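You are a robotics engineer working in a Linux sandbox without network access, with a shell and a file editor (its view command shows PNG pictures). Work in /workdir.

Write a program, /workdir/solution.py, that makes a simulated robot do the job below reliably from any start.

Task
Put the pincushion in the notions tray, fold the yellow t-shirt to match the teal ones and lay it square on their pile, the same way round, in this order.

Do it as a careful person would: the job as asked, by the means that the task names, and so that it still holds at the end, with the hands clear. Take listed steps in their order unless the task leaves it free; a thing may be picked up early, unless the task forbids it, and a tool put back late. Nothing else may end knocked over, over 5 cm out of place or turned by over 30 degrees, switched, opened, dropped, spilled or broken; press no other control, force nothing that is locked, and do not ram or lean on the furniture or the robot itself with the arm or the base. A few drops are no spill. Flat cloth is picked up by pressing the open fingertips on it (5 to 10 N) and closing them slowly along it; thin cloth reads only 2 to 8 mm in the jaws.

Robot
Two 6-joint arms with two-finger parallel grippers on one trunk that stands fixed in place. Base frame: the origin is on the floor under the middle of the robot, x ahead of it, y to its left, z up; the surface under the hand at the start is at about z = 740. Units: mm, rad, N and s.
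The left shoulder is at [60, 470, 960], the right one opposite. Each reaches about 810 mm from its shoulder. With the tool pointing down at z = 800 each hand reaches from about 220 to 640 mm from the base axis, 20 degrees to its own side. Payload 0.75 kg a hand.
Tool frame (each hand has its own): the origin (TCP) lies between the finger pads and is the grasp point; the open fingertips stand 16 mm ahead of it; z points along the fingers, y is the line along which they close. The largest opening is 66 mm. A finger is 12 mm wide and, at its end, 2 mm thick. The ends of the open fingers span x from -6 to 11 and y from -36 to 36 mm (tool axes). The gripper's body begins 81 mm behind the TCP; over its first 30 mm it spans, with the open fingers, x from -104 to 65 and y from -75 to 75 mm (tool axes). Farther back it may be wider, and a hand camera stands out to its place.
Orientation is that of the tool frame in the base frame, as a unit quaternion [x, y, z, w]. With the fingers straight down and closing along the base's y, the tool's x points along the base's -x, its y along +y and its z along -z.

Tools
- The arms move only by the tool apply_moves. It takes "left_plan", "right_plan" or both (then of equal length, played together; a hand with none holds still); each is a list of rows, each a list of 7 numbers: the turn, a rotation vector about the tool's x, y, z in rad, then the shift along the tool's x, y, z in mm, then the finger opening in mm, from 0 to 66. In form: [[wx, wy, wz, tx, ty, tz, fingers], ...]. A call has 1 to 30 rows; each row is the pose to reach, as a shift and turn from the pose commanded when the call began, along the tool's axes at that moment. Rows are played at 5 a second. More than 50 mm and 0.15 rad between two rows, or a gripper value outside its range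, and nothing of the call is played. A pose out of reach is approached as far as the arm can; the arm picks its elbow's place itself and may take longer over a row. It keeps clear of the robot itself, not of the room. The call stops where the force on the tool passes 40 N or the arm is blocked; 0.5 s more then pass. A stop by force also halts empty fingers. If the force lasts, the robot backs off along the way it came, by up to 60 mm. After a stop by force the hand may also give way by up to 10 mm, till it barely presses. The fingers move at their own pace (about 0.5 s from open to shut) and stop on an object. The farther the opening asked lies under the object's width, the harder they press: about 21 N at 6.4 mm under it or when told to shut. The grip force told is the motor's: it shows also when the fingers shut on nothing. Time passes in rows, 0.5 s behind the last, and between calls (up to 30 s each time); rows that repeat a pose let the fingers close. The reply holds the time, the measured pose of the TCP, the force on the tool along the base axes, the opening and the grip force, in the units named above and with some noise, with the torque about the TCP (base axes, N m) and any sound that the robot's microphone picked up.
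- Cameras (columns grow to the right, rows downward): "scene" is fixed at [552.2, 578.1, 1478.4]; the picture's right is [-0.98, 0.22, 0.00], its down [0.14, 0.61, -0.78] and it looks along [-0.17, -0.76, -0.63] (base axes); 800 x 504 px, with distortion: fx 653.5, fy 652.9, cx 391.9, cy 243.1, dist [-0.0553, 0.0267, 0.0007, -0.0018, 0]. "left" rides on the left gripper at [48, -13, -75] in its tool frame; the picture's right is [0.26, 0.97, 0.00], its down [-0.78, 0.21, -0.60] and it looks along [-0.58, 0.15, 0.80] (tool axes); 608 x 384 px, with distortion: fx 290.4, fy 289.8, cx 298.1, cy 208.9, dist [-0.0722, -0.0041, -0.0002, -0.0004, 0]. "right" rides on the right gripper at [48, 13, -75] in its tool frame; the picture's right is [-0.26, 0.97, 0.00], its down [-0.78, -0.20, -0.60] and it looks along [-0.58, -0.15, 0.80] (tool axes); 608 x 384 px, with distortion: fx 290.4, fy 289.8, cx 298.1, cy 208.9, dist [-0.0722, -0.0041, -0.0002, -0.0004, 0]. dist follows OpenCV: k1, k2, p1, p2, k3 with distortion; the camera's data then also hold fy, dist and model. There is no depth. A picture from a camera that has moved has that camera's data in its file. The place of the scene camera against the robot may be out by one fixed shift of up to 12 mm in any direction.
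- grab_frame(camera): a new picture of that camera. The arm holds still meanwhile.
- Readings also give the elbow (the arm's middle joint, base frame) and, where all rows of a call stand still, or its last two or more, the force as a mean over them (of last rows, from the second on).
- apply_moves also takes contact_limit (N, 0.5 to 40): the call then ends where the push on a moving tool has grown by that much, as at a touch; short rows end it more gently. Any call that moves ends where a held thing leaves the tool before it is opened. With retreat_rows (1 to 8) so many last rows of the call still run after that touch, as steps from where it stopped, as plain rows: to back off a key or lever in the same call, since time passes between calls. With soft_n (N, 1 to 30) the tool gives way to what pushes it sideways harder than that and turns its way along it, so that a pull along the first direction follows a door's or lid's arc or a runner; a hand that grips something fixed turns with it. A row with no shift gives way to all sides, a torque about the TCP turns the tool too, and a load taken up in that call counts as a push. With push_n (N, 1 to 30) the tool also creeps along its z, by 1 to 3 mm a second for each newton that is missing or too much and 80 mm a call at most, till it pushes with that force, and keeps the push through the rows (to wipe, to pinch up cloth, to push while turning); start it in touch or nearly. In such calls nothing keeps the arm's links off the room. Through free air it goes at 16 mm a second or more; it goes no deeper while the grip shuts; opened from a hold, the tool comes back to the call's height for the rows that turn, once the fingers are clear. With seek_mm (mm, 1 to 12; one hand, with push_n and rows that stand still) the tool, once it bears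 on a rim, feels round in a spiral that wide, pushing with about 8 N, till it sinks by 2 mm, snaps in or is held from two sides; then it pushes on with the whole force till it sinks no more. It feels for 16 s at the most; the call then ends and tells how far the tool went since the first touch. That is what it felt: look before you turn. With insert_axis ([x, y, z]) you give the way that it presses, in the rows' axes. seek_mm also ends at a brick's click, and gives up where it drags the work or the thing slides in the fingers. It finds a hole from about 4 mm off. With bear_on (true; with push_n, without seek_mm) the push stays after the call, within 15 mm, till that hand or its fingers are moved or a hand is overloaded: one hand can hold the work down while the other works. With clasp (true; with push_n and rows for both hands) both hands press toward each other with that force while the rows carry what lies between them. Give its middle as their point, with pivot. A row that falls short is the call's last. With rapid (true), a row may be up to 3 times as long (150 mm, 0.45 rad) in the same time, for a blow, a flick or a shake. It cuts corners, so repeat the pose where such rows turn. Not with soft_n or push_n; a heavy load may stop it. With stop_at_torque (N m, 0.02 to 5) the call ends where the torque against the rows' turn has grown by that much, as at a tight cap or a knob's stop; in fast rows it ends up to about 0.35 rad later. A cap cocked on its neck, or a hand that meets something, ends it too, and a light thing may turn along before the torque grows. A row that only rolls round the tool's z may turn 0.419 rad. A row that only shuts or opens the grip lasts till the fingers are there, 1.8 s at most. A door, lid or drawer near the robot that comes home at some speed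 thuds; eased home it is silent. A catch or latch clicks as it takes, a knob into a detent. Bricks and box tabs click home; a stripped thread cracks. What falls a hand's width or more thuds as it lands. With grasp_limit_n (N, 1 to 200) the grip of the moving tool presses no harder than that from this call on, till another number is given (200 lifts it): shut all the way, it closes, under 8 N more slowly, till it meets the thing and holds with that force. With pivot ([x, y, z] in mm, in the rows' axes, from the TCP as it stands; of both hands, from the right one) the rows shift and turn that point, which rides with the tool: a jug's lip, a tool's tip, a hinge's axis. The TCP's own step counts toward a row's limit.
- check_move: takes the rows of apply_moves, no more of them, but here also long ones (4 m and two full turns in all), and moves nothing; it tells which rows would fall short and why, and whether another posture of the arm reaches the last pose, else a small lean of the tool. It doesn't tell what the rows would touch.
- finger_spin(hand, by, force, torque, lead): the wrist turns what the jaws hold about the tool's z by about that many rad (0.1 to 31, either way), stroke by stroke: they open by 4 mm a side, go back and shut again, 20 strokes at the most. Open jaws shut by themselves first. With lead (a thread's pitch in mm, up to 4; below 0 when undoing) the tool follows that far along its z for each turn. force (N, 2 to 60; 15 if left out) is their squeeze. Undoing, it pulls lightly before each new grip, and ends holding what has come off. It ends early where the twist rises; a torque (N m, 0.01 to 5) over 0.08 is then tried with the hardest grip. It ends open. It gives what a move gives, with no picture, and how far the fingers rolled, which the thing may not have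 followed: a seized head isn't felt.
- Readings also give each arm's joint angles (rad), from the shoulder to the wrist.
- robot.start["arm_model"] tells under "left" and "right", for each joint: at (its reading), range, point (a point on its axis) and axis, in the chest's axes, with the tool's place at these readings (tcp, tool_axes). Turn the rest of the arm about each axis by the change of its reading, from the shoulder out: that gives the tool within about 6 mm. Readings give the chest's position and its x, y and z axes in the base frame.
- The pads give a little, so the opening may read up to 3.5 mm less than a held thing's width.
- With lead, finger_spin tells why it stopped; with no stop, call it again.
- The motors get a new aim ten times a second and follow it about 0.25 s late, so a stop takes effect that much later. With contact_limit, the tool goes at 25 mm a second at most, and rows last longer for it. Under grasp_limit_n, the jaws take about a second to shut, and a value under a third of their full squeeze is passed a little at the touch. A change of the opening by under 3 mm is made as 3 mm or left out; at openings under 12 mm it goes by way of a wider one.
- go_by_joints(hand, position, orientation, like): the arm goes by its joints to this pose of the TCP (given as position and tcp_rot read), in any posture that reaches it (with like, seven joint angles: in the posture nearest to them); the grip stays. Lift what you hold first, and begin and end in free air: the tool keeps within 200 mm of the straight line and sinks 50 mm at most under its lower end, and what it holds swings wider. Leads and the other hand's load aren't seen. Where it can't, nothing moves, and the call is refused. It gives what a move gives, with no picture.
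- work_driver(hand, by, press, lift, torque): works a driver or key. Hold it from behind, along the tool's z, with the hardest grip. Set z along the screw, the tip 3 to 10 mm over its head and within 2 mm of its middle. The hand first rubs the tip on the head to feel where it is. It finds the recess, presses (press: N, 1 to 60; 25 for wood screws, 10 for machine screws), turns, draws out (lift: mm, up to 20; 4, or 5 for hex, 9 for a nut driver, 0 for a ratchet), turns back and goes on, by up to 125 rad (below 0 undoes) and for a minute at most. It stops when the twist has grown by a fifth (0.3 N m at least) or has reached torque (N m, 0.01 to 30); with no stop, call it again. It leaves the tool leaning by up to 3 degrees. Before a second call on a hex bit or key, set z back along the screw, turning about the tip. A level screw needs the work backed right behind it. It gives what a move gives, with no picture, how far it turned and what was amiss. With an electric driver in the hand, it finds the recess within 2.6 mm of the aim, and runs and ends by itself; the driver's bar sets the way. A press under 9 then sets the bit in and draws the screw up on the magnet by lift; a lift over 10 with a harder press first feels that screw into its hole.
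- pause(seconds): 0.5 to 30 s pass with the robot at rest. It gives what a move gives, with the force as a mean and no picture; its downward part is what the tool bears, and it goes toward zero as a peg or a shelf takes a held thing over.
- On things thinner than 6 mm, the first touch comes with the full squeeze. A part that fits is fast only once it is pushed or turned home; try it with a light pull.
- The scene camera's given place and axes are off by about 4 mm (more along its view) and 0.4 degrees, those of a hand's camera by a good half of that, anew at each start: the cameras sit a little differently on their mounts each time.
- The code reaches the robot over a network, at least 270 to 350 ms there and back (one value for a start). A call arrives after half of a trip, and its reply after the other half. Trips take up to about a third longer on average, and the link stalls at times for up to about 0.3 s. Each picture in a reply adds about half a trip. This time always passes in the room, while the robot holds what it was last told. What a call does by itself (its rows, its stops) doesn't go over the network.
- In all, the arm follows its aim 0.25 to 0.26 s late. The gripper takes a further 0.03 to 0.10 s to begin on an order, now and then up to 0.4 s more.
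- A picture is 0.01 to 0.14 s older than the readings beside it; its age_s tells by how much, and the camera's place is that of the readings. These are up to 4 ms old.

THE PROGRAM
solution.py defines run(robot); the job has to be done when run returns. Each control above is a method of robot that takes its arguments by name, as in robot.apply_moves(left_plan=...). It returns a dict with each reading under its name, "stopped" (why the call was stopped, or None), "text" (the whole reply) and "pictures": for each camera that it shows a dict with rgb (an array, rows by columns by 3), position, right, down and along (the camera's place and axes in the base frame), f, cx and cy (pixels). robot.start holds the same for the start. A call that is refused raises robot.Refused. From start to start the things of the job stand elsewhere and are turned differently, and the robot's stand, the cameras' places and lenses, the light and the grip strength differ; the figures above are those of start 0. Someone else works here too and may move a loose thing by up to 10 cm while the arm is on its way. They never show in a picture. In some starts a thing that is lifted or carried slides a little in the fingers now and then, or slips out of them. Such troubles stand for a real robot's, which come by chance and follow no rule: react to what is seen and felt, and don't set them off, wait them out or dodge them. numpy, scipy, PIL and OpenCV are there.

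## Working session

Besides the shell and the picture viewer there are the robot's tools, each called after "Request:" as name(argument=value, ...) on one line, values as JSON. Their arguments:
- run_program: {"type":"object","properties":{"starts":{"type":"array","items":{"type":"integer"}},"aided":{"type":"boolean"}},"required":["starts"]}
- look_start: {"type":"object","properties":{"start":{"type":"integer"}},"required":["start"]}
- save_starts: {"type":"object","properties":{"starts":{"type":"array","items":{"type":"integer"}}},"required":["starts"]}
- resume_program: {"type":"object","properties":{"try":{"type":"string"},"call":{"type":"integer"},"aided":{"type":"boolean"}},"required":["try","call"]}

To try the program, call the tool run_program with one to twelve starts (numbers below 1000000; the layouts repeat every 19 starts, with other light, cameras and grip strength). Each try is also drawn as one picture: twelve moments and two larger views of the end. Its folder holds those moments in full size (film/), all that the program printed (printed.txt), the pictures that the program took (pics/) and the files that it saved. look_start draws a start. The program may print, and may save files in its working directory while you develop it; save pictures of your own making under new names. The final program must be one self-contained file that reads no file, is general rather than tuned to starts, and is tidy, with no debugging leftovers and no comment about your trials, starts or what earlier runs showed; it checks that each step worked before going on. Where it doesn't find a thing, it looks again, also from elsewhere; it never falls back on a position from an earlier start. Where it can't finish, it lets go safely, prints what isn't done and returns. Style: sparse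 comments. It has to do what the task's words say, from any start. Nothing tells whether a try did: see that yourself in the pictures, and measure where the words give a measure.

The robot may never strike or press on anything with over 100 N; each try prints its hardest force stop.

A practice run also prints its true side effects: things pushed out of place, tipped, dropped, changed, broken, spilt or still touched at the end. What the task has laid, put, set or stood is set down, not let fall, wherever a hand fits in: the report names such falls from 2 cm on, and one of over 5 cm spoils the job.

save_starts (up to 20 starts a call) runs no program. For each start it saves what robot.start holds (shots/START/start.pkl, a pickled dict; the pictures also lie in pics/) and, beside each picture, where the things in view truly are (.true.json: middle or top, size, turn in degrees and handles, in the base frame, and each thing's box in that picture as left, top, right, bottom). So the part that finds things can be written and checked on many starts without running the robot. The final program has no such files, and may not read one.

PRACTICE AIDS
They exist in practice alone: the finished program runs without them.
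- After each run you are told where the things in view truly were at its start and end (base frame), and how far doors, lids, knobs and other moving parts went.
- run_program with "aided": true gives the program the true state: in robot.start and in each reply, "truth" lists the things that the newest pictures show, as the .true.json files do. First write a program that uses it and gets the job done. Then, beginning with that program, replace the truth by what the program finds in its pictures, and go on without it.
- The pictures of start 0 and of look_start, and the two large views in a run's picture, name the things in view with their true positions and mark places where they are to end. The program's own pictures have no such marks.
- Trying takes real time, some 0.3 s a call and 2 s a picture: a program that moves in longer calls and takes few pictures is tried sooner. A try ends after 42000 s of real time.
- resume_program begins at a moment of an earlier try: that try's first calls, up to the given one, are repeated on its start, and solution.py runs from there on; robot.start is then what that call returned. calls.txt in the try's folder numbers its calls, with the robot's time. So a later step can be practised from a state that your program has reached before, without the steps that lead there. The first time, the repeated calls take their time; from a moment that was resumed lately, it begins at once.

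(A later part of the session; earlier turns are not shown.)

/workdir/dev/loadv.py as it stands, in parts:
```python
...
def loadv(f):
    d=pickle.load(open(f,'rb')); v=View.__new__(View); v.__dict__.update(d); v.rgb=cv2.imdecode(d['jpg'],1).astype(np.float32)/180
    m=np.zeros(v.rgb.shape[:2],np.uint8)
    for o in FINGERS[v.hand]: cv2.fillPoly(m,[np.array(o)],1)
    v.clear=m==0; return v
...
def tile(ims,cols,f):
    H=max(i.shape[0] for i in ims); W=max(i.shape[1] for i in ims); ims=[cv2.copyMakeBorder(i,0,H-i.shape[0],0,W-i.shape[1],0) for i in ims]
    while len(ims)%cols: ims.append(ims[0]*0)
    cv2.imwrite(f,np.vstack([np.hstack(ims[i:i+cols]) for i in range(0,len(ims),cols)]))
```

```bash
cd /workdir; cat src/f_job.py dev/hooks.py
```

```text
# ---------------------------------------------------------------- the job

# Fingertip place, yaw and lean toward that yaw, for pictures of the table's borders.
SURVEY = {
    "left": [((290, 190, 1065), 0, -20), ((440, 150, 985), 10, 20), ((360, 170, 1095), -70, 5),
             ((330, 60, 950), -115, -15), ((290, -10, 965), -40, 0)],
    "right": [((320, -400, 1095), 30, -15), ((460, -330, 1135), -30, 15), ((300, -410, 985), -40, -20),
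              ((330, -400, 1015), 80, -25), ((310, -120, 1055), 110, -20), ((410, -60, 965), 70, 25)],
}
OVERLOOK = {hand: way((352, 175 * SIGN[hand], 1188), -2 * SIGN[hand], (-14, -24 * SIGN[hand]), OPEN) for hand in HANDS}
ASIDE = {hand: way((270, 300 * SIGN[hand], 1130), -20 * SIGN[hand], None, OPEN) for hand in HANDS}
PRESS = 9.0
CLEAR = 135.0


def other(hand):
    return HANDS[hand == "left"]


class Job:
    def __init__(self, robot):
        self.rig = Rig(robot)
        self.pile = self.tray = None

    def survey(self):
        rig = self.rig
        for hand in HANDS:
            rig.settle_on(hand, ASIDE[hand])
        views = []
        for hand in HANDS:
            for tip, yaw, lean in SURVEY[hand]:
                rig.move({hand: [way(tip, yaw, lean * toward(yaw))]})
                views.append(rig.view(hand))
            rig.move({hand: [ASIDE[hand]]})
        views += self.overlook()
        fit = calibrate(views)
        if fit is None or fit[2] < 500:
            raise Failed("the table's borders were not found")
        rig.set_errors(fit[0])
        near, far, right, left = self.sides = fit[1]
        self.top = ((GRID > [near + 3, right + 8]) & (GRID < [far - 8, left - 2])).all(axis=-1)
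        self.cushion = find_cushion(views, self.top)[0]
        self.tray = find_tray(views, self.top)[0]
        self.pile = find_pile(views, self.top)[0]
        return views

    def rise(self, hand, height):
        aim = self.rig.aim[hand]
        return way((*aim[:2], max(aim[2], TABLE + height)), lean=aim[4:6])

    def overlook(self):
        self.rig.move({hand: [self.rise(hand, 70), OVERLOOK[hand]] for hand in HANDS})
        return [self.rig.view(hand) for hand in HANDS]

    def look_at(self, hand, xy, height, yaw=None):
        """A picture with the place in the clear part of the view, just ahead of the fingers."""
        yaw = heading(outward(hand, xy)) if yaw is None else yaw
        lean = -12 * toward(yaw)
        for back in np.arange(0.0, 200.0, 10.0):
            tip = at(xy - (0.3 * height + back) * toward(yaw), height)
            tip[0] = max(tip[0], 230.0)
            found = least_lean(hand, tip, yaw, lean, outward(hand, tip))
            if found is not None and norm(found - lean) < 12 + back / 5:
                break
        self.rig.move({hand: [self.rise(hand, CLEAR), way(tip, yaw, lean, OPEN)]})
        return self.rig.view(hand)

    def miss(self, hand):
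        """How far the fingertips have stopped from their aim, sideways."""
        return np.clip(self.rig.tip(hand) - self.rig.aim[hand][:3], -9, 9) * [1, 1, 0]

    # ------------------------------------------------------------ pincushion

    def cushion_lean(self, hand, xy):
        out = outward(hand, xy)
        return least_lean(hand, at(xy, 4), heading(out), np.zeros(2), out)

    def take_cushion(self, hand):
        rig = self.rig
        for _ in range(4):
            xy, lean = self.cushion, self.cushion_lean(hand, self.cushion)
            if lean is None:
                return False
            yaw = heading(outward(hand, xy))
            along = tool(yaw, lean)[:, 2]
            grip = at(xy, CUSHION_HEIGHT / 2) + 11 * along
            over = grip - 75 * along
            rig.move({hand: [self.rise(hand, CLEAR), way(at(over, CLEAR), yaw, lean, OPEN), way(over, yaw, lean)]})
            self.cushion = find_cushion([rig.view(hand)], self.top)[0]
            if self.cushion is None:
                return False
            if norm(self.cushion - xy) < 12:
                break
        grip[:2] += self.cushion - xy
        rig.move({hand: [way(grip - 40 * along - self.miss(hand), yaw, lean)]}, step=18)
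        off = np.clip(rig.tip(hand) - (grip - 40 * along), -8, 8)
        rig.move({hand: [way(rig.aim[hand][:3] + 40 * along - off, yaw, lean), way(opening=30)]}, step=14)
        self.grip_height = rig.tip(hand)[2] - TABLE
        if rig.opening(hand) > 38:
            return True
        rig.move({hand: [way(opening=OPEN), self.rise(hand, CLEAR)]})
        return False

    def set_cushion(self, hand, xy, floor):
        rig = self.rig
        out = outward(hand, xy)
        goal = at(xy, floor + self.grip_height - 1)
        lean = least_lean(hand, goal, heading(out), min(norm(rig.aim[hand][4:6]), 20) * out, out)
        goal += 11 * tool(heading(out), lean)[:, 2] * [1, 1, 0]
        if rig.move({hand: [self.rise(hand, CLEAR), way(at(goal, CLEAR), heading(out), lean), way(goal + 35 * UP, lean=lean)]}):
            return
        off = np.clip(rig.tip(hand) - rig.aim[hand][:3], -8, 8)
        rig.move({hand: [way(goal - off, lean=lean)]}, step=12)
        rig.move({hand: [way(opening=64), way(goal - off + 40 * UP, lean=lean)]}, step=20)

    def relay_spot(self, views):
        taken = footprint(views, is_yellow, 10)[0] | self.pile.mask() | self.tray.mask()
        free = grow(self.top, -35) & ~grow(taken & self.top, 62)
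        strain = np.maximum(norm(GRID - SHOULDER["right"][:2]), norm(GRID - SHOULDER["left"][:2]) - 20)
        return GRID[free][np.argmin(strain[free])]

    def put_cushion_away(self):
        rig = self.rig
        for _ in range(7):
            views = self.overlook()
            self.cushion = find_cushion(views, self.top)[0]
            if self.cushion is None or norm(self.cushion - self.tray.centre) < 150:
                views = [self.look_at("right", self.tray.centre, 230)]
                self.tray = find_tray(views, self.top)[0] or self.tray
                self.cushion = find_cushion(views, self.top, TRAY_FLOOR)[0]
                if self.cushion is None:
                    continue
                if lookup(self.tray.mask(-22), self.cushion) > 0.5:
                    return
            lean = self.cushion_lean("right", self.cushion)
            hand = "right" if lean is not None and norm(lean) <= 32 else "left"
            rig.move({other(hand): [ASIDE[other(hand)]]})
            if hand == "left":
                spot, floor = self.relay_spot(views), 0.0
            else:
                seen = [self.look_at("right", self.tray.centre, 230)]
                self.tray = find_tray(seen, self.top)[0] or self.tray
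                spot, floor = free_spot(seen, self.tray), TRAY_FLOOR
            if self.take_cushion(hand):
                self.set_cushion(hand, spot, floor)
        raise Failed("the pincushion is not in the tray")

    # ------------------------------------------------------------ cloth

    def see_shirt(self):
        self.views = self.overlook()
        yellow, self.known = footprint(self.views, is_yellow, 5)
        parts = blobs(grow(grow(yellow & self.top & ~self.tray.mask(5), -2), 2))
        if not parts or area(parts[0]) < 8000:
            raise Failed("the yellow t-shirt was not found")
        self.shirt = parts[0]
        return self.shirt

    def pinch(self, grips, opening=36.0, floor=0.0, clear=70.0):
        """grips: hand -> (place, yaw, lean across the jaws). Presses the fingertips down and shuts them."""
        rig, goals = self.rig, {}
        for hand, (xy, yaw, tilt) in grips.items():
            tip = at(xy, floor - PRESS + opening / 4 * abs(np.sin(np.radians(tilt))))
            away = heading(outward(hand, xy))
            for share in (0.0, 0.25, 0.5, 0.75, 1.0):
                facing = yaw + share * wrap(away - yaw)
                lean = least_lean(hand, tip, facing, tilt * left_of(toward(facing)), toward(facing))
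                if lean is not None and abs(lean @ toward(facing)) < 30 + 15 * share:
                    break
            if lean is None:
                return False
            goals[hand] = way(tip, facing, lean, opening)

        def above(hand, height):
            return goals[hand] + np.eye(7)[2] * height

        rig.move({hand: [self.rise(hand, clear), above(hand, clear + PRESS), above(hand, 30)] for hand in grips})
        for hand in grips:
            goals[hand][:3] -= self.miss(hand)
        shut = np.linspace(opening, 0, 5)[1:]
        rig.move({hand: [goals[hand], above(hand, -0.5)] + [np.r_[above(hand, 0.5 * k)[:6], gap] for k, gap in enumerate(shut)]
                  + [above(hand, 2)[:6].tolist() + [0.0]] * 2 for hand in grips}, step=16)
        return all(rig.opening(hand) > 0.8 for hand in grips)

    def release(self, hands, opening=40.0):
        aims = self.rig.aim
        self.rig.move({hand: [way(aims[hand][:3] + lift * UP, lean=aims[hand][4:6], opening=opening)
                              for lift in (1, 2, 4, 25, 60)] for hand in hands})

    def inset(self, point, depth):
        near = self.shirt & (norm(GRID - point) < 40)
        return point + depth * unit(GRID[near].mean(axis=0) - point)

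    def free_width(self, x_from, x_to):
        """The right and left bounds of the free table between two distances from the robot."""
        taken = (self.pile.mask(6) | self.tray.mask()) & (GRID[..., 0] > x_from) & (GRID[..., 0] < x_to)
        return (GRID[taken][:, 1].max() if taken.any() else self.sides[2]), self.sides[3]


import time, pickle, os, traceback
np.set_printoptions(suppress=True, linewidth=220, precision=1)
T0 = time.time(); DEV = dict(n=0, truth={}, calls=0)
def log(*a):
    with open("log.txt", "a") as f: print(*a, file=f)
def show(m): return np.ascontiguousarray(np.swapaxes(m, 0, 1)[::-1, ::-1])
class Spy:
    def __init__(s, robot): s.r = robot; s.start = robot.start; s.Refused = robot.Refused; s.note(robot.start)
    def note(s, r):
        for t in r.get("truth", []) or []:
            n = t["name"]
            if "teal" in n: n = "teal_top" if t["centre"][2] > 760 else "teal_low"
            if n == "notions tray" and "top" not in t: continue
            DEV["truth"][n] = t
        if "t" in r: DEV["t"] = r["t"]
        return r
    def __getattr__(s, k):
        def f(**kw):
            DEV["calls"] += 1
            return s.note(getattr(s.r, k)(**kw))
        return f
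_move = Rig.move
def move(self, ways, step=45.0, **o):
    r = _move(self, ways, step, **o)
    log(f"  c{DEV['calls']} t={self.last['t']:.1f} w={time.time()-T0:.0f}", *[f"| {h[0]} {self.aim[h].round().astype(int).tolist()} err {self.tip(h)-self.aim[h][:3]} F {np.array(self.last[h+'_ft_force']).round().astype(int)} op {self.opening(h)}" for h in ways], r or "")
    return r
Rig.move = move
_view = Rig.view
def view(self, hand):
    v = _view(self, hand); DEV["n"] += 1; v.n = DEV["n"]
    pickle.dump(dict(hand=hand, place=v.place, axes=v.axes, K=v.K, dist=v.dist, R=v.R, lines=v.lines, read_place=v.read_place, read_axes=v.read_axes,
                     jpg=cv2.imencode(".png", np.clip(v.rgb * 180, 0, 255).astype(np.uint8))[1], truth=dict(DEV["truth"]), call=DEV["calls"]), open(f"v{v.n:03d}_{hand}.pkl", "wb"))
    return v
Rig.view = view
def mosaic(views, height=5):
    acc = np.zeros(GRID.shape[:2] + (3,), np.float32); W = np.zeros(GRID.shape[:2], np.float32)
    for v in views:
        rgb, seen = top_down(v, height); w = seen * (1.0 / (60 + norm(GRID - v.place[:2]))) ** 6 * 1e14 * np.minimum(depth_in(seen), 20) * np.where(rgb.max(2) < .28, 1e-3, 1)
        acc += rgb * w[..., None]; W += w
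    return np.clip(acc / np.maximum(W, 1e-20)[..., None] * 225, 0, 255).astype(np.uint8)[:, :, ::-1].copy()
def shot(job, name, marks=(), views=None, height=5, box=(170, 770, -290, 370), lines=()):
    im = mosaic(views or job.views, height); px = lambda p: tuple(int(round(c)) for c in (np.asarray(p[:2]) - ORIGIN) / CELL)
    Y = DEV["truth"].get("yellow t-shirt")
    if Y:
        for c, col in zip(Y["own_corners"] + [Y["neck"]], [(255, 0, 0), (255, 200, 0), (0, 0, 255), (255, 0, 255), (0, 160, 0)]): cv2.circle(im, px(c), 2, col, -1)
    for m in marks: cv2.drawMarker(im, px(m), (0, 0, 0), cv2.MARKER_TILTED_CROSS, 6)
    for l in lines: cv2.polylines(im, [np.array([px(p) for p in l])], True, (200, 0, 0), 1)
    a, b = px(box[::2]), px(box[1::2]); im = show(im[max(a[1], 0):b[1], max(a[0], 0):b[0]])
    DEV["s"] = DEV.get("s", 0) + 1; cv2.imwrite(f"m{DEV['s']:02d}_{name}.png", im)
    log(f"SHOT {DEV['s']} {name} c{DEV['calls']} v{DEV['n']}", {k: Y[k] for k in ("own_corners", "neck", "lies_open", "top_z", "corners")} if Y else "")
def scene(job, name):
    r = job.rig.robot.grab_frame(camera="scene"); DEV["s"] = DEV.get("s", 0) + 1
    cv2.imwrite(f"s{DEV['s']:02d}_{name}.png", r["pictures"]["scene"]["rgb"][:, :, ::-1])
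    Y = DEV["truth"].get("yellow t-shirt")
    log(f"SCENE {DEV['s']} {name} c{DEV['calls']}", {k: Y[k] for k in ("own_corners", "neck", "top_z")} if Y else "")
def layout(robot):
    return int(np.argmin(norm(np.array(STARTS) - robot.start["left_position"])))
STARTS = [[288.4,18.2,1037.7],[347.8,56.5,970.0],[342.8,85.1,1005.0],[285.6,46.8,1056.9],[351.0,38.0,1004.6],[347.5,64.6,1024.0],[340.4,94.2,1029.4],[351.7,21.0,969.2],[336.0,109.4,1001.5],[286.6,39.9,1045.4],[341.7,88.3,970.6],[327.7,132.1,1031.3],[321.6,147.2,1045.0],[331.7,122.3,1008.4],[344.3,75.4,970.4],[333.5,116.2,1030.3],[324.5,141.7,1061.6],[338.0,103.2,971.2],[275.7,86.8,1047.9]]
def run(robot):
    job = Job(Spy(robot))
    try: experiment(job, layout(robot))
    except Exception:
        log(traceback.format_exc()); print(traceback.format_exc()[-300:])
    print("wall", round(time.time() - T0), "t", DEV.get("t"))
```

```bash
cd /workdir; cat dev/x1.py; cat dev/fake.py; cat dev/loadv.py; cat dev/sheet.py
```

```text
def own(): return np.array(DEV["truth"]["yellow t-shirt"]["own_corners"])[:, :2]
def which(p): d = norm(own() - p); return f"{['hem0','hem1','A','B'][d.argmin()]}@{d.min():.0f}"
def tip_of_heap(job):
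    o = outline(job.shirt); core = grow(grow(job.shirt, -44), 44)
    out = lookup(depth_in(~core), o)
    return o[np.argmax(out + 0.1 * o[:, 1])]
def out_grip(hand, xy): return (xy, heading(outward(hand, xy)), 0)
def stretch_lay(job, gap, yc, x0, x1, high, low=35):
    rig = job.rig; now = {h: rig.aim[h] for h in HANDS}
    xm = np.mean([now[h][0] for h in HANDS]); span = min(norm(now["left"][:2] - now["right"][:2]), gap)
    P = lambda h, x, g, z: way((x, yc + SIGN[h] * g / 2, TABLE + z), -20 * SIGN[h])
    r = rig.move({h: [job.rise(h, 40), P(h, min(xm, 560), span - 25, 200), P(h, (x0 + xm) / 2, gap, high), P(h, x0, gap, high)] for h in HANDS})
    log("gap", gap, norm(rig.tip("left") - rig.tip("right"))); scene(job, "hang2")
    r = r or rig.move({h: [P(h, x1, gap - 5, low), P(h, x1, gap - 20, 14)] for h in HANDS})
    job.release(HANDS); return r
def experiment(job, L):
    rig = job.rig; T = DEV["truth"]
    N = L in (8, 6, 13, 9, 12); collar_grip = L in (17, 14, 11)
    views = job.survey(); near, far, right, left = job.sides
    log("sides", job.sides, "err", {h: np.r_[np.degrees(e[:9]), e[9:]] for h, e in rig.error.items()})
    log("cushion", job.cushion, T["pincushion"]["centre"], "tray", job.tray.centre, T["notions tray"]["top"], "pile", vars(job.pile), T["teal_top"])
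    job.put_cushion_away()
    log("cushion", job.cushion, T["pincushion"]["centre"], "tray", vars(job.tray), T["notions tray"]["top"])
    v = [job.look_at("right", job.pile.centre, 300, yaw) for yaw in (0, 50)]; job.pile = find_pile(v, job.top)[0]; log("pile", vars(job.pile), T["teal_top"])
    job.see_shirt(); A = tip_of_heap(job); shot(job, "heap", [A]); log("tip", which(A))
    lo, hi = job.free_width(near, 520); yc = max(0, lo + 235); log("free", lo, hi, yc)
    log("pinch", job.pinch({"left": out_grip("left", job.inset(A, 10))}, clear=120))
    lo = max(lo + 55, -190); hi = min(hi - 50, 290); x = max(near + 130, 370)
    if N:
        rig.move({"left": [job.rise("left", 120), way((x + 20, max(lo + 30, -130), 1270))]}); scene(job, "hang1")
        rig.move({"left": [way((x, hi, 775))]})
    else:
        rig.move({"left": [job.rise("left", 120), way((x + 20, hi, 1270))]}); scene(job, "hang1")
        rig.move({"left": [way((x, lo, 770))]})
    held = rig.tip("left")[:2]; job.release(["left"])
    for attempt in range(3):
        job.see_shirt(); o = outline(job.shirt)
        if attempt == 0:
            a = o[np.argmax(norm(o - held))]; b = o[np.argmax(norm(o - a))]
        else:
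            C = own(); onrim = norm(C[:2, None] - o).min(axis=1); log("hem", norm(C[0] - C[1]), onrim)
            if norm(C[0] - C[1]) > 215 and onrim.max() < 25: break
            a, b = C[2], C[3]
        a, b = sorted([a, b], key=lambda p: -p[1]); shot(job, "line", [a, b]); log("ends", which(a), which(b), norm(a - b))
        ga, gb = job.inset(a, 10), job.inset(b, 10)
        log("pinch", job.pinch({"left": out_grip("left", ga), "right": out_grip("right", gb)}, clear=80))
        stretch_lay(job, min(norm(ga - gb) + 25, 430), yc, 650, near + 75, 400)
    for attempt in range(2):
        job.see_shirt(); C = own(); a, b = sorted([C[0], C[1]], key=lambda p: -p[1]); shot(job, "hem", [a, b])
        ga, gb = job.inset(a, 12), job.inset(b, 12)
        log("pinch", job.pinch({"left": (ga, -15, 0), "right": (gb, 15, 0)}, clear=70))
        if N:
            yc = max(0, job.free_width(near + 230, near + 420)[0] + 235); stretch_lay(job, 275, yc, 690, near + 30, 440, 25)
        else: stretch_lay(job, 275, yc, near - 15, near + 410, 440, 25)
        job.see_shirt(); shot(job, "flat"); log("area", area(job.shirt))
        if T["yellow t-shirt"]["lies_open"] > 0.8 or N: break
    C = own(); hem = (C[0] + C[1]) / 2; u = left_of(unit(C[0] - C[1])); u = u * np.sign(u @ (GRID[job.shirt].mean(axis=0) - hem))
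    v = left_of(u) * np.sign(left_of(u)[1]); W = lambda a, b: hem + a * u + b * v
    loc = lambda P: (P - hem) @ np.array([u, v]).T
    yaw0 = heading(-left_of(v)); F = 86
    def fold(h, xy, to, apex, tilt=0):
        ok = job.pinch({h: (xy, yaw0, tilt)}, clear=60); log("fold pinch", ok)
        rig.move({h: [job.rise(h, 12), way(at(xy + .3 * (to - xy), apex)), way(at(xy + .65 * (to - xy), apex)), way(at(to, 16))]}, step=30); job.release([h], 30)
    for h in HANDS:
        sg = SIGN[h]; o = loc(outline(job.shirt)); side = o[(o[:, 1] * sg > 0)]
        e = (side[(side[:, 0] > 10) & (side[:, 0] < 50), 1] * sg).max(); sl = side[side[:, 1] * sg > (side[:, 1] * sg).max() - 18].mean(axis=0); log("edge", e, "sleeve", sl)
        rig.move({other(h): [job.rise(other(h), 70), ASIDE[other(h)]]})
        fold(h, W(22, sg * (e - 6)), W(22, sg * (2 * F - e + 6)), 40)
        s = abs(sl[1]); fold(h, W(sl[0], sg * s), W(sl[0], sg * (2 * F - s)), 0.75 * (s - F))
        job.see_shirt(); shot(job, "side_" + h)
    o = loc(outline(job.shirt)); Ln = o[:, 0].max(); band = o[(o[:, 0] > 5) & (o[:, 0] < 50)]; e = {"left": band[:, 1].max(), "right": band[:, 1].min()}; log("strip", Ln, e, o[:, 1].min(), o[:, 1].max())
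    g = {h: e[h] - SIGN[h] * 10 for h in HANDS}
    log("pinch", job.pinch({h: (W(20, g[h]), yaw0, -18 * SIGN[h]) for h in HANDS}, clear=60))
    end = Ln - 15 - 20; lean = {h: -18 * SIGN[h] * v for h in HANDS}
    rig.move({h: [job.rise(h, 15)] + [way(at(W(20 + f * (end - 20), g[h]), z), lean=lean[h]) for f, z in ((.25, 110), (.5, 150), (.8, 100), (1, 28))] for h in HANDS}, step=35)
    scene(job, "half"); job.release(HANDS, 30)
    job.see_shirt(); B = Box.around(job.shirt, near=u); shot(job, "packet"); log("packet", vars(B))
    rig.move({"left": [ASIDE["left"]]})
    sg = 1 if collar_grip else -1; o = B.local(outline(job.shirt)); mid = o[(abs(o[:, 1]) < 15) & (o[:, 0] * sg > 0)]; edge = abs(mid[:, 0]).mean()
    into = -sg * B.axis; yaw = wrap(heading(into) - 90, 180) % 180
    grip = B.point(sg * (edge - (12 if collar_grip else 6))); tilt = 15 * np.sign(into @ left_of(toward(yaw)))
    log("pinch", job.pinch({"right": (grip, yaw, tilt)}, opening=56, clear=70))
    d = sg * job.pile.axis; end = job.pile.centre + d * (edge - 8)
    yaw1 = rig.aim["right"][3] + wrap(heading(d) - heading(into)); yaw1 = wrap(yaw1); log("yaw", yaw, yaw1)
    rig.move({"right": [job.rise("right", 20), way(at(grip + 40 * into, 140)), way(at(grip + 80 * into, 265))]}, step=35); scene(job, "packet_up")
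    rig.move({"right": [way(at(end - 215 * d, 265), yaw1)]}, step=35); scene(job, "packet_over")
    rig.move({"right": [way(at(end - 190 * d, 225)), way(at(end, 62))]}, step=30); scene(job, "packet_down"); job.release(["right"], 40)
    job.views = [job.look_at("right", job.pile.centre, 300, yaw) for yaw in (0, 50)]; c = job.pile.centre
    shot(job, "end", height=50, box=(c[0] - 200, c[0] + 200, c[1] - 220, c[1] + 220), lines=[[job.pile.point(a * 99.5, b * 90) for a, b in ((1, 1), (1, -1), (-1, -1), (-1, 1))]])
    job.overlook()
"""kinematic stand-in: checks row limits, draws flat things"""
import sys,os,pickle,numpy as np,cv2
from scipy.spatial.transform import Rotation as Rot
sys.path.insert(0,'/workdir/dev'); os.chdir('/workdir'); import layouts, calib1
class Fake:
    class Refused(Exception): pass
    def __init__(s,n,shape):
        s.start=pickle.load(open(f'/workdir/shots/{n}/start.pkl','rb')); s.T=layouts.things(n); s.T.update({k:v for k,v in layouts.things(n+19).items() if k not in s.T})
        s.p={};s.R={};s.g={};s.m={}; s.t=0; s.shape=shape; s.hold=None; s.rays={}
        for h in('left','right'):
            s.p[h]=np.array(s.start[h+'_position']);s.R[h]=Rot.from_quat(s.start[h+'_tcp_rot']).as_matrix();s.g[h]=66; c=s.start['pictures'][h]
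            s.m[h]=s.R[h].T@(c['position']-s.p[h]),s.R[h].T@np.array([c['right'],c['down'],c['along']]).T
            uv=np.stack(np.meshgrid(np.arange(608),np.arange(384)),-1).reshape(-1,2); s.rays[h]=calib1.rays(dict(c,right=np.eye(3)[0],down=np.eye(3)[1],along=np.eye(3)[2]),uv).reshape(384,608,3)
        tr=s.T['notions tray']['top']; s.near=tr[0]-375; s.left=np.clip(tr[1]+670,255,385); s.pin=np.array(s.T['pincushion']['centre'][:2]); s.start['truth']=s.truth()
    def truth(s):
        s.T['yellow t-shirt']['own_corners']=[[*s.poly()[i],741] for i in s.shape[1]]
        return list(s.T.values())
    def poly(s): return np.array(s.shape[0],float)+[s.near,0]
    def reply(s):
        r={'stopped':None,'text':'','t':s.t}
        for h in s.p: r.update({h+'_position':s.p[h].tolist(),h+'_tcp_rot':Rot.from_matrix(s.R[h]).as_quat().tolist(),h+'_opening':max(s.g[h],50 if s.hold==h else 3),h+'_ft_force':[0,0,0],h+'_joint angles':[0]*7})
        return r
    def go_by_joints(s,hand,position,orientation,like): s.p[hand]=np.array(position);s.R[hand]=Rot.from_quat(orientation).as_matrix(); s.t+=3; return s.reply()
    def pause(s,seconds): s.t+=seconds; return s.reply()
    def apply_moves(s,**k):
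        ns={len(v) for n,v in k.items() if n.endswith('_plan')}; assert len(ns)==1 and 1<=min(ns)<=30; s.t+=.85+.2*min(ns); f=3 if k.get('rapid') else 1
        for h in s.p:
            if h+'_plan' not in k: continue
            P=np.array(k[h+'_plan']); assert np.isfinite(P).all(); Q=np.vstack([np.zeros(7),P]); assert np.linalg.norm(np.diff(Q[:,3:6],axis=0),axis=1).max()<=50*f
            r=Rot.from_rotvec(Q[:,:3]); assert (r[:-1].inv()*r[1:]).magnitude().max()<=.15*f; assert P[:,6].min()>=0 and P[:,6].max()<=66
            s.p[h]=s.p[h]+s.R[h]@P[-1,3:6]; s.R[h]=s.R[h]@r[-1].as_matrix(); s.g[h]=P[-1,6]
            if s.g[h]<50 and s.p[h][2]<775 and np.linalg.norm(s.p[h][:2]-s.pin)<12: s.hold=h
            if s.hold==h: s.pin=s.p[h][:2].copy(); s.hold=h if s.g[h]<55 else None
        return s.reply()
    def grab_frame(s,camera):
        s.t+=.4; c=dict(s.start['pictures'][camera])
        if camera!='scene':
            h=camera; o=s.p[h]+s.R[h]@s.m[h][0]; A=s.R[h]@s.m[h][1]; c.update(position=o,right=A[:,0],down=A[:,1],along=A[:,2]); d=s.rays[h]@A.T
            im=np.zeros((384,608,3),np.float32)+[120,90,80]
            def draw(poly,z,col):
                m=np.zeros((1500,1100),np.uint8); cv2.fillPoly(m,[np.int32((np.array(poly)+[0,900])*16)],255,shift=4); P=(o[:2]+d[...,:2]*(o[2]-z)/np.maximum(-d[...,2:],1e-3)+[0,900]).astype(np.float32)
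                a=cv2.remap(m,P[...,0],P[...,1],1)[...,None]/255.; im[:]=im*(1-a)+a*col
            circ=lambda c,r:np.array(c[:2])+r*np.array([[np.cos(a),np.sin(a)] for a in np.arange(0,6.28,.2)])
            draw([[s.near,s.left],[s.near+663,s.left],[s.near+663,s.left-1000],[s.near,s.left-1000]],740,[220,220,220]); draw(s.poly(),743,[200,165,70])
            t=s.T['notions tray']; draw(layouts.box(t['top'],[170,110],t['yaw']),758,[190,160,112]); a=np.radians(t['yaw']); draw(circ(np.array(t['top'][:2])+48*np.array([np.cos(a),np.sin(a)]),24),758,[220,220,220])
            t=s.T['teal_top']; draw(layouts.box(t['centre'],t['size'],t['yaw']),776,[80,125,128]); a=np.radians(t['yaw']+90); draw(circ(np.array(t['centre'][:2])+60*np.array([np.cos(a),np.sin(a)]),15),776,[60,95,98])
            draw(circ(s.pin,26),758,[110,45,42]); im[cv2.imread(f'/workdir/tmp/mask_{h}.png',0)<90]=20; c['rgb']=cv2.GaussianBlur(im,(0,0),.8).astype(np.uint8)
        return {'pictures':{camera:c},'truth':s.truth(),'stopped':None,'text':''}
T=np.array([[0,145],[230,145],[255,200],[340,225],[380,50],[365,0],[380,-50],[340,-225],[255,-200],[230,-145],[0,-145]])
SH={'N':(T+[30,50],[0,10,3,7]),'F':(T*[-1,1]+[410,30],[0,10,3,7])}
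if __name__=='__main__':
    for n in map(int,sys.argv[2:]):
        os.chdir('/workdir'); r=Fake(n,SH[sys.argv[1]]); os.system(f'rm -rf tmp/fake; mkdir -p tmp/fake'); g={}; exec(compile(open('solution.py').read(),'/workdir/solution.py','exec'),g); os.chdir('tmp/fake'); print('start',n); g['run'](r)
import pickle,glob,sys
exec(''.join(open(f).read() for f in sorted(glob.glob('/workdir/src/[a-y]_*.py'))))
_h=open('/workdir/dev/hooks.py').read(); exec(_h[_h.index('def mosaic'):_h.index('def shot')]); exec(_h[_h.index('def show'):_h.index('class Spy')])
np.set_printoptions(suppress=True,linewidth=200,precision=1)
def loadv(f):
    d=pickle.load(open(f,'rb')); v=View.__new__(View); v.__dict__.update(d); v.rgb=cv2.imdecode(d['jpg'],1).astype(np.float32)/180
    m=np.zeros(v.rgb.shape[:2],np.uint8)
    for o in FINGERS[v.hand]: cv2.fillPoly(m,[np.array(o)],1)
    v.clear=m==0; return v
def views(run,ns=None): return [loadv(f) for f in sorted(glob.glob(run+'/v[0-9]*.pkl')) if ns is None or int(f.split('/')[-1][1:4]) in ns]
def vimg(v): return np.clip(v.rgb*220,0,255).astype(np.uint8)[:,:,::-1].copy()
def tile(ims,cols,f):
    H=max(i.shape[0] for i in ims); W=max(i.shape[1] for i in ims); ims=[cv2.copyMakeBorder(i,0,H-i.shape[0],0,W-i.shape[1],0) for i in ims]
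    while len(ims)%cols: ims.append(ims[0]*0)
    cv2.imwrite(f,np.vstack([np.hstack(ims[i:i+cols]) for i in range(0,len(ims),cols)]))
import sys,glob,cv2,numpy as np
# sheet.py out run starts(comma) pattern [scale] [cols]
out,run,starts,pat=sys.argv[1:5]; sc=float(sys.argv[5]) if len(sys.argv)>5 else 0.7; cols=int(sys.argv[6]) if len(sys.argv)>6 else 0
rows=[]
for s in starts.split(','):
    fs=sorted(sum([glob.glob(f'runs/{run}_start{s}/{p}.png') for p in pat.split(',')],[]),key=lambda f:f.split('/')[-1][1:]); ims=[]
    for f in fs:
        im=cv2.imread(f); im=cv2.resize(im,None,fx=sc,fy=sc,interpolation=cv2.INTER_AREA if sc<1 else cv2.INTER_CUBIC); cv2.putText(im,s+' '+f.split('/')[-1][1:-4],(3,12),0,0.42,(0,130,0),1); ims.append(im)
    if ims: rows.append(ims)
if cols: flat=sum(rows,[]); rows=[flat[i:i+cols] for i in range(0,len(flat),cols)]
H=max(i.shape[0] for r in rows for i in r); W=max(i.shape[1] for r in rows for i in r); n=max(map(len,rows))
S=np.zeros((H*len(rows),W*n,3),np.uint8)
for j,r in enumerate(rows):
    for i,im in enumerate(r): S[j*H:j*H+im.shape[0],i*W:i*W+im.shape[1]]=im
cv2.imwrite(out,S); print(S.shape)
```

```bash
cd /workdir; ls runs; ls runs/006_start8 | head -80; python3 dev/sheet.py tmp/a.png 006 8,6,1,4,0,9 'm*' 0.75 0
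```

```text
002_start8
004_start36
004_start6
004_start8
005_start1
005_start12
005_start36
005_start4
005_start6
005_start8
006_start0
006_start1
006_start11
006_start12
006_start13
006_start14
006_start36
006_start6
006_start8
006_start9
calls.txt
film
film.png
log.txt
m01_heap.png
m03_line.png
m05_line.png
m07_hem.png
m09_flat.png
m10_side_left.png
m11_side_right.png
m13_packet.png
m17_end.png
pics
printed.txt
s02_hang1.png
s04_hang2.png
s06_hang2.png
s08_hang2.png
s12_half.png
s14_packet_up.png
s15_packet_over.png
s16_packet_down.png
solution.py
v001_left.pkl
v002_left.pkl
v003_left.pkl
v004_left.pkl
v005_left.pkl
v006_right.pkl
v007_right.pkl
v008_right.pkl
v009_right.pkl
v010_right.pkl
v011_right.pkl
v012_left.pkl
v013_right.pkl
v014_left.pkl
v015_right.pkl
v016_right.pkl
v017_right.pkl
v018_left.pkl
v019_right.pkl
v020_right.pkl
v021_right.pkl
v022_right.pkl
v023_left.pkl
v024_right.pkl
v025_left.pkl
v026_right.pkl
v027_left.pkl
v028_right.pkl
v029_left.pkl
v030_right.pkl
v031_left.pkl
v032_right.pkl
v033_left.pkl
v034_right.pkl
v035_left.pkl
v036_right.pkl
v037_left.pkl
v038_right.pkl
v039_left.pkl
v040_right.pkl
v041_right.pkl
v042_right.pkl
v043_left.pkl
v044_right.pkl
(1125, 2976, 3)
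```

View /workdir/start0/pics/000_scene.png

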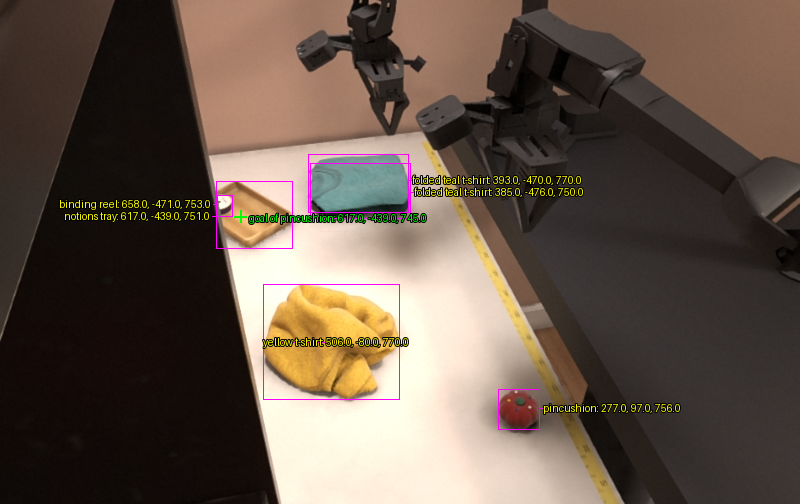

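```bash
cd /workdir; python3 dev/sheet.py tmp/a.png 006 8,6,1,0,9,14 'm*' 0.7 0; python3 -c "
import cv2
im=cv2.imread('/workdir/tmp/a.png'); print(im.shape); cv2.imwrite('/workdir/tmp/a.png',cv2.resize(im,None,fx=0.72,fy=0.72,interpolation=cv2.INTER_AREA))"
```

```text
(1260, 2772, 3)
(1260, 2772, 3)
```

View /workdir/tmp/a.png

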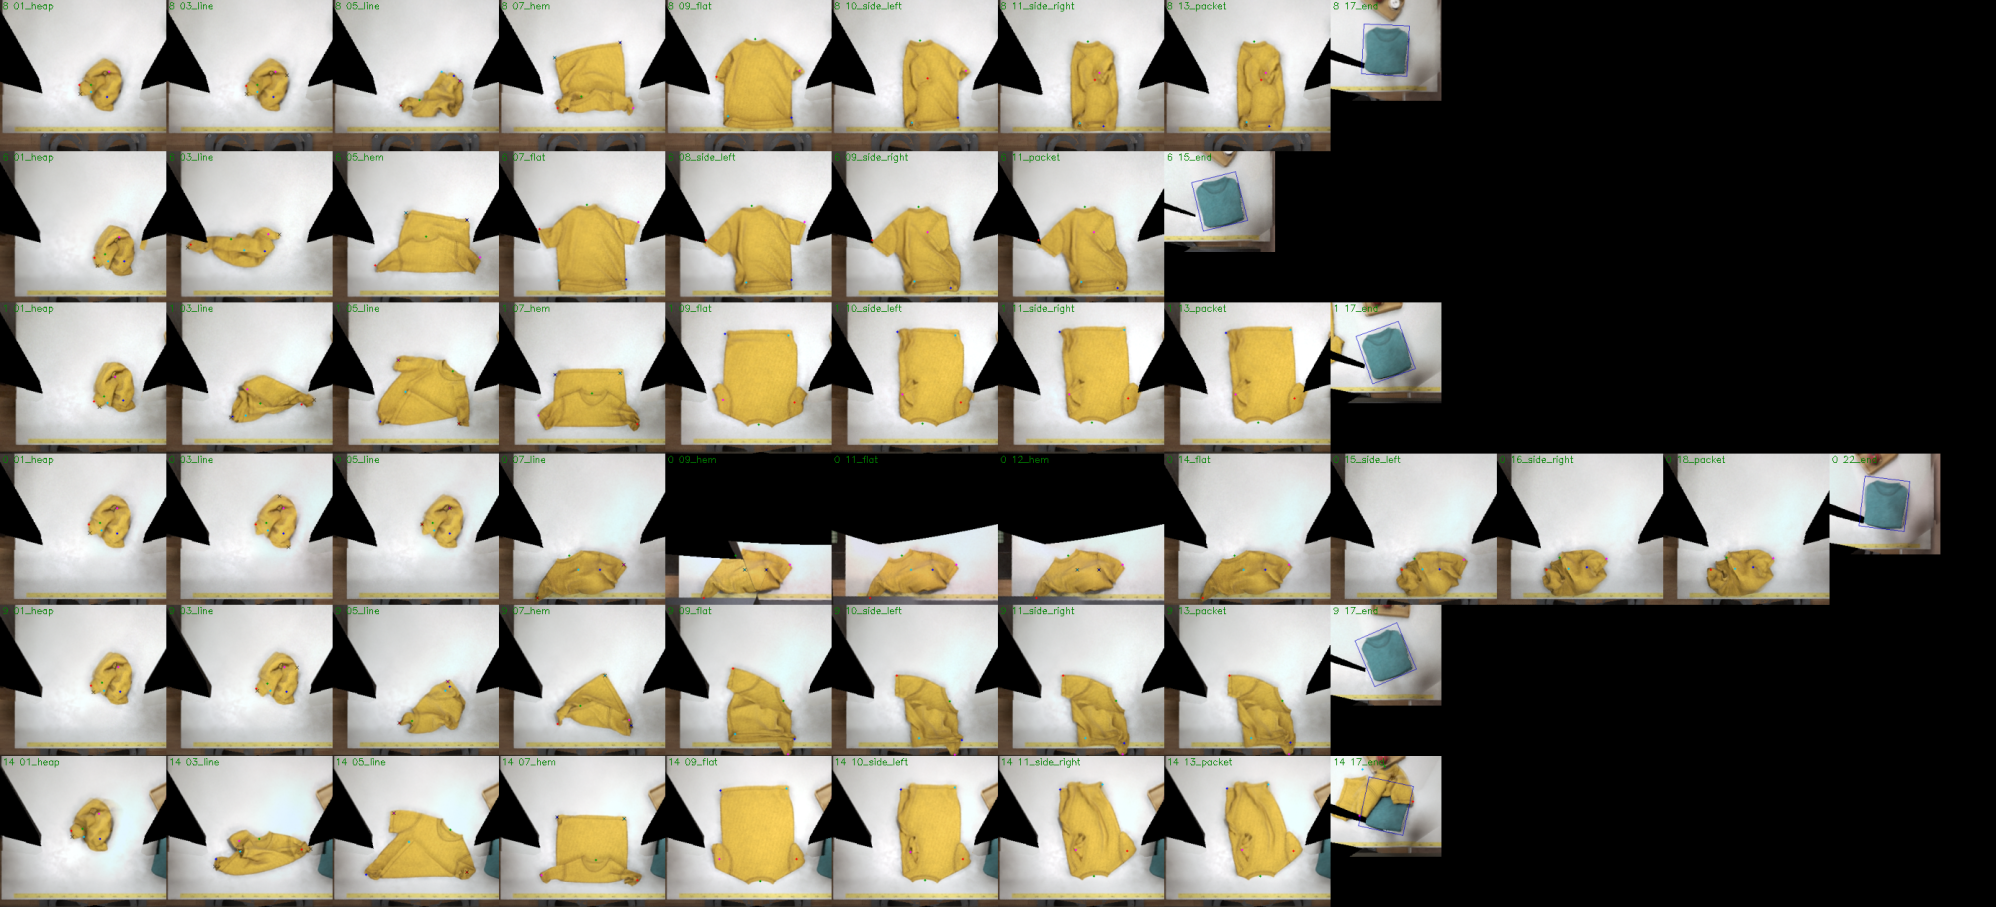

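```bash
cd /workdir; grep -n -i "short" runs/006_start*/calls.txt | cut -c1-330 | head -20; echo; sed -n 1,6p runs/006_start1/calls.txt | cut -c1-400; grep -n "SHOT\|sides" runs/006_start1/log.txt runs/006_start14/log.txt runs/006_start8/log.txt| cut -c1-260
```

```text
1 1.8 s go_by_joints
2 3.2 s go_by_joints
3 5.0 s apply_moves
4 5.3 s grab_frame
5 7.6 s apply_moves
6 8.0 s grab_frame
runs/006_start1/log.txt:15:sides [ 226.5  889.1 -688.2  306.6] err {'left': array([ 2.3, -0.3, -0.1, -7.2, -1.9, -0. ,  0. , -0.2,  0. , -0.1, -0.4, -0.6]), 'right': array([ 1.2,  0.5, -0.3, -4.3, -1.7,  1.8, -0. , -0.2, -0. , -2.7,  0.5,  1. ])}
runs/006_start1/log.txt:33:SHOT 1 heap c54 v24 {'own_corners': [[381.0, -121.0, 741.0], [370.0, -58.0, 741.0], [375.0, -3.0, 741.0], [474.0, -87.0, 741.0]], 'neck': [396.0, -43.0, 772.0], 'lies_open': 0.21, 'top_z': 839.0, 'corners': [[507.0, -43.0, 762.0], [3
runs/006_start1/log.txt:44:SHOT 3 line c63 v26 {'own_corners': [[316.0, 106.0, 742.0], [319.0, 54.0, 771.0], [363.0, -167.0, 754.0], [425.0, 47.0, 741.0]], 'neck': [367.0, -3.0, 765.0], 'lies_open': 0.32, 'top_z': 806.0, 'corners': [[388.0, -195.0, 750.0], [42
runs/006_start1/log.txt:56:SHOT 5 line c72 v28 {'own_corners': [[296.0, 179.0, 742.0], [414.0, 79.0, 761.0], [289.0, -133.0, 767.0], [541.0, 109.0, 741.0]], 'neck': [495.0, -108.0, 743.0], 'lies_open': 0.66, 'top_z': 781.0, 'corners': [[546.0, 122.0, 746.0], [
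runs/006_start1/log.txt:69:SHOT 7 hem c84 v32 {'own_corners': [[482.0, 146.0, 742.0], [488.0, -112.0, 745.0], [286.0, -180.0, 763.0], [321.0, 212.0, 758.0]], 'neck': [409.0, -1.0, 746.0], 'lies_open': 0.63, 'top_z': 770.0, 'corners': [[493.0, -121.0, 749.0], [
runs/006_start1/log.txt:79:SHOT 9 flat c93 v34 {'own_corners': [[645.0, 133.0, 742.0], [638.0, -120.0, 742.0], [372.0, -145.0, 741.0], [382.0, 139.0, 741.0]], 'neck': [283.0, -2.0, 742.0], 'lies_open': 0.92, 'top_z': 768.0, 'corners': [[645.0, 133.0, 742.0], [
runs/006_start1/log.txt:94:SHOT 10 side_left c105 v36 {'own_corners': [[652.0, 108.0, 747.0], [638.0, -122.0, 742.0], [372.0, -145.0, 741.0], [404.0, 88.0, 767.0]], 'neck': [288.0, 7.0, 742.0], 'lies_open': 0.8, 'top_z': 769.0, 'corners': [[645.0, -133.0, 752.
runs/006_start1/log.txt:108:SHOT 11 side_right c117 v38 {'own_corners': [[651.0, 124.0, 746.0], [660.0, -131.0, 742.0], [387.0, -148.0, 741.0], [403.0, 86.0, 766.0]], 'neck': [293.0, -3.0, 742.0], 'lies_open': 0.81, 'top_z': 769.0, 'corners': [[663.0, -130.0, 
runs/006_start1/log.txt:117:SHOT 13 packet c125 v40 {'own_corners': [[649.0, 125.0, 743.0], [660.0, -131.0, 742.0], [387.0, -148.0, 741.0], [403.0, 86.0, 766.0]], 'neck': [293.0, -3.0, 742.0], 'lies_open': 0.81, 'top_z': 769.0, 'corners': [[663.0, -130.0, 751.
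runs/006_start1/log.txt:131:SHOT 17 end c137 v42 {'own_corners': [[649.0, 125.0, 743.0], [660.0, -131.0, 742.0], [387.0, -148.0, 741.0], [403.0, 86.0, 766.0]], 'neck': [293.0, -3.0, 742.0], 'lies_open': 0.81, 'top_z': 769.0, 'corners': [[663.0, -130.0, 751.0],
runs/006_start14/log.txt:15:sides [ 222.5  886.1 -632.6  364.4] err {'left': array([ 0.5,  0.4, -0.6, -1. ,  0.7,  1.3, -0.2,  0. , -0. , -1.1,  2.7,  0.9]), 'right': array([ 0.5, -0.2,  0. , -1.3, -0.9, -0.4,  0. , -0.4, -0. ,  0.1,  0.5, -1. ])}
runs/006_start14/log.txt:41:SHOT 1 heap c65 v27 {'own_corners': [[439.0, -27.0, 741.0], [449.0, 36.0, 741.0], [471.0, 86.0, 741.0], [539.0, -24.0, 741.0]], 'neck': [479.0, 42.0, 772.0], 'lies_open': 0.22, 'top_z': 839.0, 'corners': [[588.0, -3.0, 766.0], [447.
runs/006_start14/log.txt:52:SHOT 3 line c74 v29 {'own_corners': [[360.0, 172.0, 744.0], [390.0, 76.0, 803.0], [398.0, -169.0, 760.0], [431.0, 79.0, 741.0]], 'neck': [441.0, 1.0, 758.0], 'lies_open': 0.38, 'top_z': 803.0, 'corners': [[422.0, -185.0, 757.0], [43
runs/006_start14/log.txt:64:SHOT 5 line c83 v31 {'own_corners': [[298.0, 236.0, 742.0], [429.0, 66.0, 747.0], [307.0, -165.0, 763.0], [542.0, 126.0, 742.0]], 'neck': [476.0, -98.0, 742.0], 'lies_open': 0.68, 'top_z': 765.0, 'corners': [[455.0, -147.0, 742.0], 
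runs/006_start14/log.txt:77:SHOT 7 hem c95 v35 {'own_corners': [[526.0, 138.0, 753.0], [519.0, -127.0, 742.0], [276.0, -181.0, 775.0], [296.0, 201.0, 752.0]], 'neck': [357.0, -16.0, 748.0], 'lies_open': 0.67, 'top_z': 782.0, 'corners': [[526.0, 138.0, 753.0], 
runs/006_start14/log.txt:87:SHOT 9 flat c104 v37 {'own_corners': [[633.0, 150.0, 747.0], [641.0, -111.0, 745.0], [359.0, -153.0, 741.0], [361.0, 154.0, 748.0]], 'neck': [271.0, -9.0, 742.0], 'lies_open': 0.91, 'top_z': 768.0, 'corners': [[643.0, -122.0, 750.0]
runs/006_start14/log.txt:102:SHOT 10 side_left c116 v39 {'own_corners': [[637.0, 94.0, 746.0], [644.0, -119.0, 745.0], [359.0, -153.0, 741.0], [387.0, 57.0, 753.0]], 'neck': [276.0, -2.0, 742.0], 'lies_open': 0.75, 'top_z': 776.0, 'corners': [[644.0, -129.0, 7
runs/006_start14/log.txt:116:SHOT 11 side_right c128 v41 {'own_corners': [[637.0, 122.0, 745.0], [655.0, -46.0, 742.0], [393.0, -145.0, 741.0], [397.0, 61.0, 754.0]], 'neck': [292.0, -13.0, 742.0], 'lies_open': 0.68, 'top_z': 777.0, 'corners': [[661.0, -40.0, 
runs/006_start14/log.txt:125:SHOT 13 packet c136 v43 {'own_corners': [[639.0, 121.0, 746.0], [656.0, -45.0, 742.0], [393.0, -145.0, 741.0], [397.0, 61.0, 755.0]], 'neck': [292.0, -13.0, 742.0], 'lies_open': 0.68, 'top_z': 776.0, 'corners': [[662.0, -40.0, 750.
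runs/006_start14/log.txt:141:SHOT 17 end c150 v45 {'own_corners': [[340.0, -87.0, 749.0], [515.0, -235.0, 742.0], [389.0, -436.0, 773.0], [333.0, -224.0, 800.0]], 'neck': [527.0, -323.0, 763.0], 'lies_open': 0.44, 'top_z': 820.0, 'corners': [[548.0, -383.0, 75
runs/006_start8/log.txt:15:sides [ 264.3  926.4 -635.8  360.5] err {'left': array([ 0.6, -0.4,  0.1, -2.4,  1. ,  0.2, -0.1, -0.3,  0. , -0.8, -1.4, -0.5]), 'right': array([ 0.1,  0.7, -0.4, -1.5,  2.1, -2.7,  0. ,  0. , -0. , -1.2,  0.8,  0.2])}
runs/006_start8/log.txt:33:SHOT 1 heap c54 v24 {'own_corners': [[385.0, -55.0, 741.0], [403.0, 7.0, 741.0], [431.0, 54.0, 741.0], [483.0, -65.0, 741.0]], 'neck': [433.0, 9.0, 773.0], 'lies_open': 0.22, 'top_z': 839.0, 'corners': [[535.0, -50.0, 766.0], [407.0,
runs/006_start8/log.txt:44:SHOT 3 line c63 v26 {'own_corners': [[385.0, -55.0, 741.0], [403.0, 7.0, 741.0], [429.0, 53.0, 741.0], [483.0, -65.0, 741.0]], 'neck': [433.0, 9.0, 772.0], 'lies_open': 0.22, 'top_z': 839.0, 'corners': [[535.0, -50.0, 766.0], [398.0,
runs/006_start8/log.txt:56:SHOT 5 line c72 v28 {'own_corners': [[467.0, -111.0, 742.0], [483.0, -63.0, 742.0], [350.0, 98.0, 742.0], [447.0, -136.0, 758.0]], 'neck': [373.0, 24.0, 766.0], 'lies_open': 0.24, 'top_z': 813.0, 'corners': [[475.0, -118.0, 746.0], [
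runs/006_start8/log.txt:69:SHOT 7 hem c84 v32 {'own_corners': [[600.0, -111.0, 742.0], [539.0, 147.0, 751.0], [340.0, 135.0, 741.0], [340.0, -164.0, 754.0]], 'neck': [386.0, 42.0, 768.0], 'lies_open': 0.58, 'top_z': 789.0, 'corners': [[600.0, -111.0, 742.0], [
runs/006_start8/log.txt:79:SHOT 9 flat c93 v34 {'own_corners': [[302.0, -132.0, 753.0], [309.0, 121.0, 758.0], [465.0, 166.0, 741.0], [488.0, -165.0, 741.0]], 'neck': [614.0, 12.0, 742.0], 'lies_open': 0.77, 'top_z': 775.0, 'corners': [[571.0, 115.0, 750.0], [
runs/006_start8/log.txt:94:SHOT 10 side_left c105 v36 {'own_corners': [[302.0, -131.0, 752.0], [282.0, 50.0, 775.0], [458.0, -12.0, 755.0], [488.0, -165.0, 741.0]], 'neck': [609.0, 18.0, 742.0], 'lies_open': 0.63, 'top_z': 798.0, 'corners': [[554.0, -121.0, 74
runs/006_start8/log.txt:108:SHOT 11 side_right c117 v38 {'own_corners': [[268.0, -50.0, 750.0], [280.0, 43.0, 775.0], [452.0, -16.0, 758.0], [481.0, -34.0, 747.0]], 'neck': [604.0, 12.0, 742.0], 'lies_open': 0.52, 'top_z': 797.0, 'corners': [[567.0, -83.0, 754
runs/006_start8/log.txt:117:SHOT 13 packet c125 v40 {'own_corners': [[267.0, -49.0, 750.0], [284.0, 42.0, 775.0], [452.0, -16.0, 758.0], [481.0, -34.0, 747.0]], 'neck': [604.0, 12.0, 742.0], 'lies_open': 0.52, 'top_z': 794.0, 'corners': [[567.0, -83.0, 754.0],
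runs/006_start8/log.txt:133:SHOT 17 end c140 v42 {'own_corners': [[267.0, -49.0, 750.0], [284.0, 42.0, 775.0], [452.0, -16.0, 758.0], [481.0, -34.0, 747.0]], 'neck': [604.0, 12.0, 742.0], 'lies_open': 0.52, 'top_z': 794.0, 'corners': [[567.0, -83.0, 754.0], [6
```

```bash
cd /workdir; cat > tmp/z.py <<'E'
exec(open('/workdir/dev/loadv.py').read())
import glob
ims=[]
for r,f in (('006_start14','m09_flat'),('006_start14','m10_side_left'),('006_start8','m09_flat'),('006_start8','m11_side_right')):
    im=cv2.imread(f'runs/{r}/{f}.png'); ims.append(cv2.resize(im[30:,30:320],None,fx=1.7,fy=1.7,interpolation=cv2.INTER_CUBIC))
tile(ims,4,'tmp/a.png')
E
python3 tmp/z.py; ls runs/006_start8/film
```

```text
00_0s.png
01_20s.png
02_47s.png
03_66s.png
04_86s.png
05_109s.png
06_125s.png
07_165s.png
08_192s.png
09_226s.png
10_266s.png
11_293s.png
```

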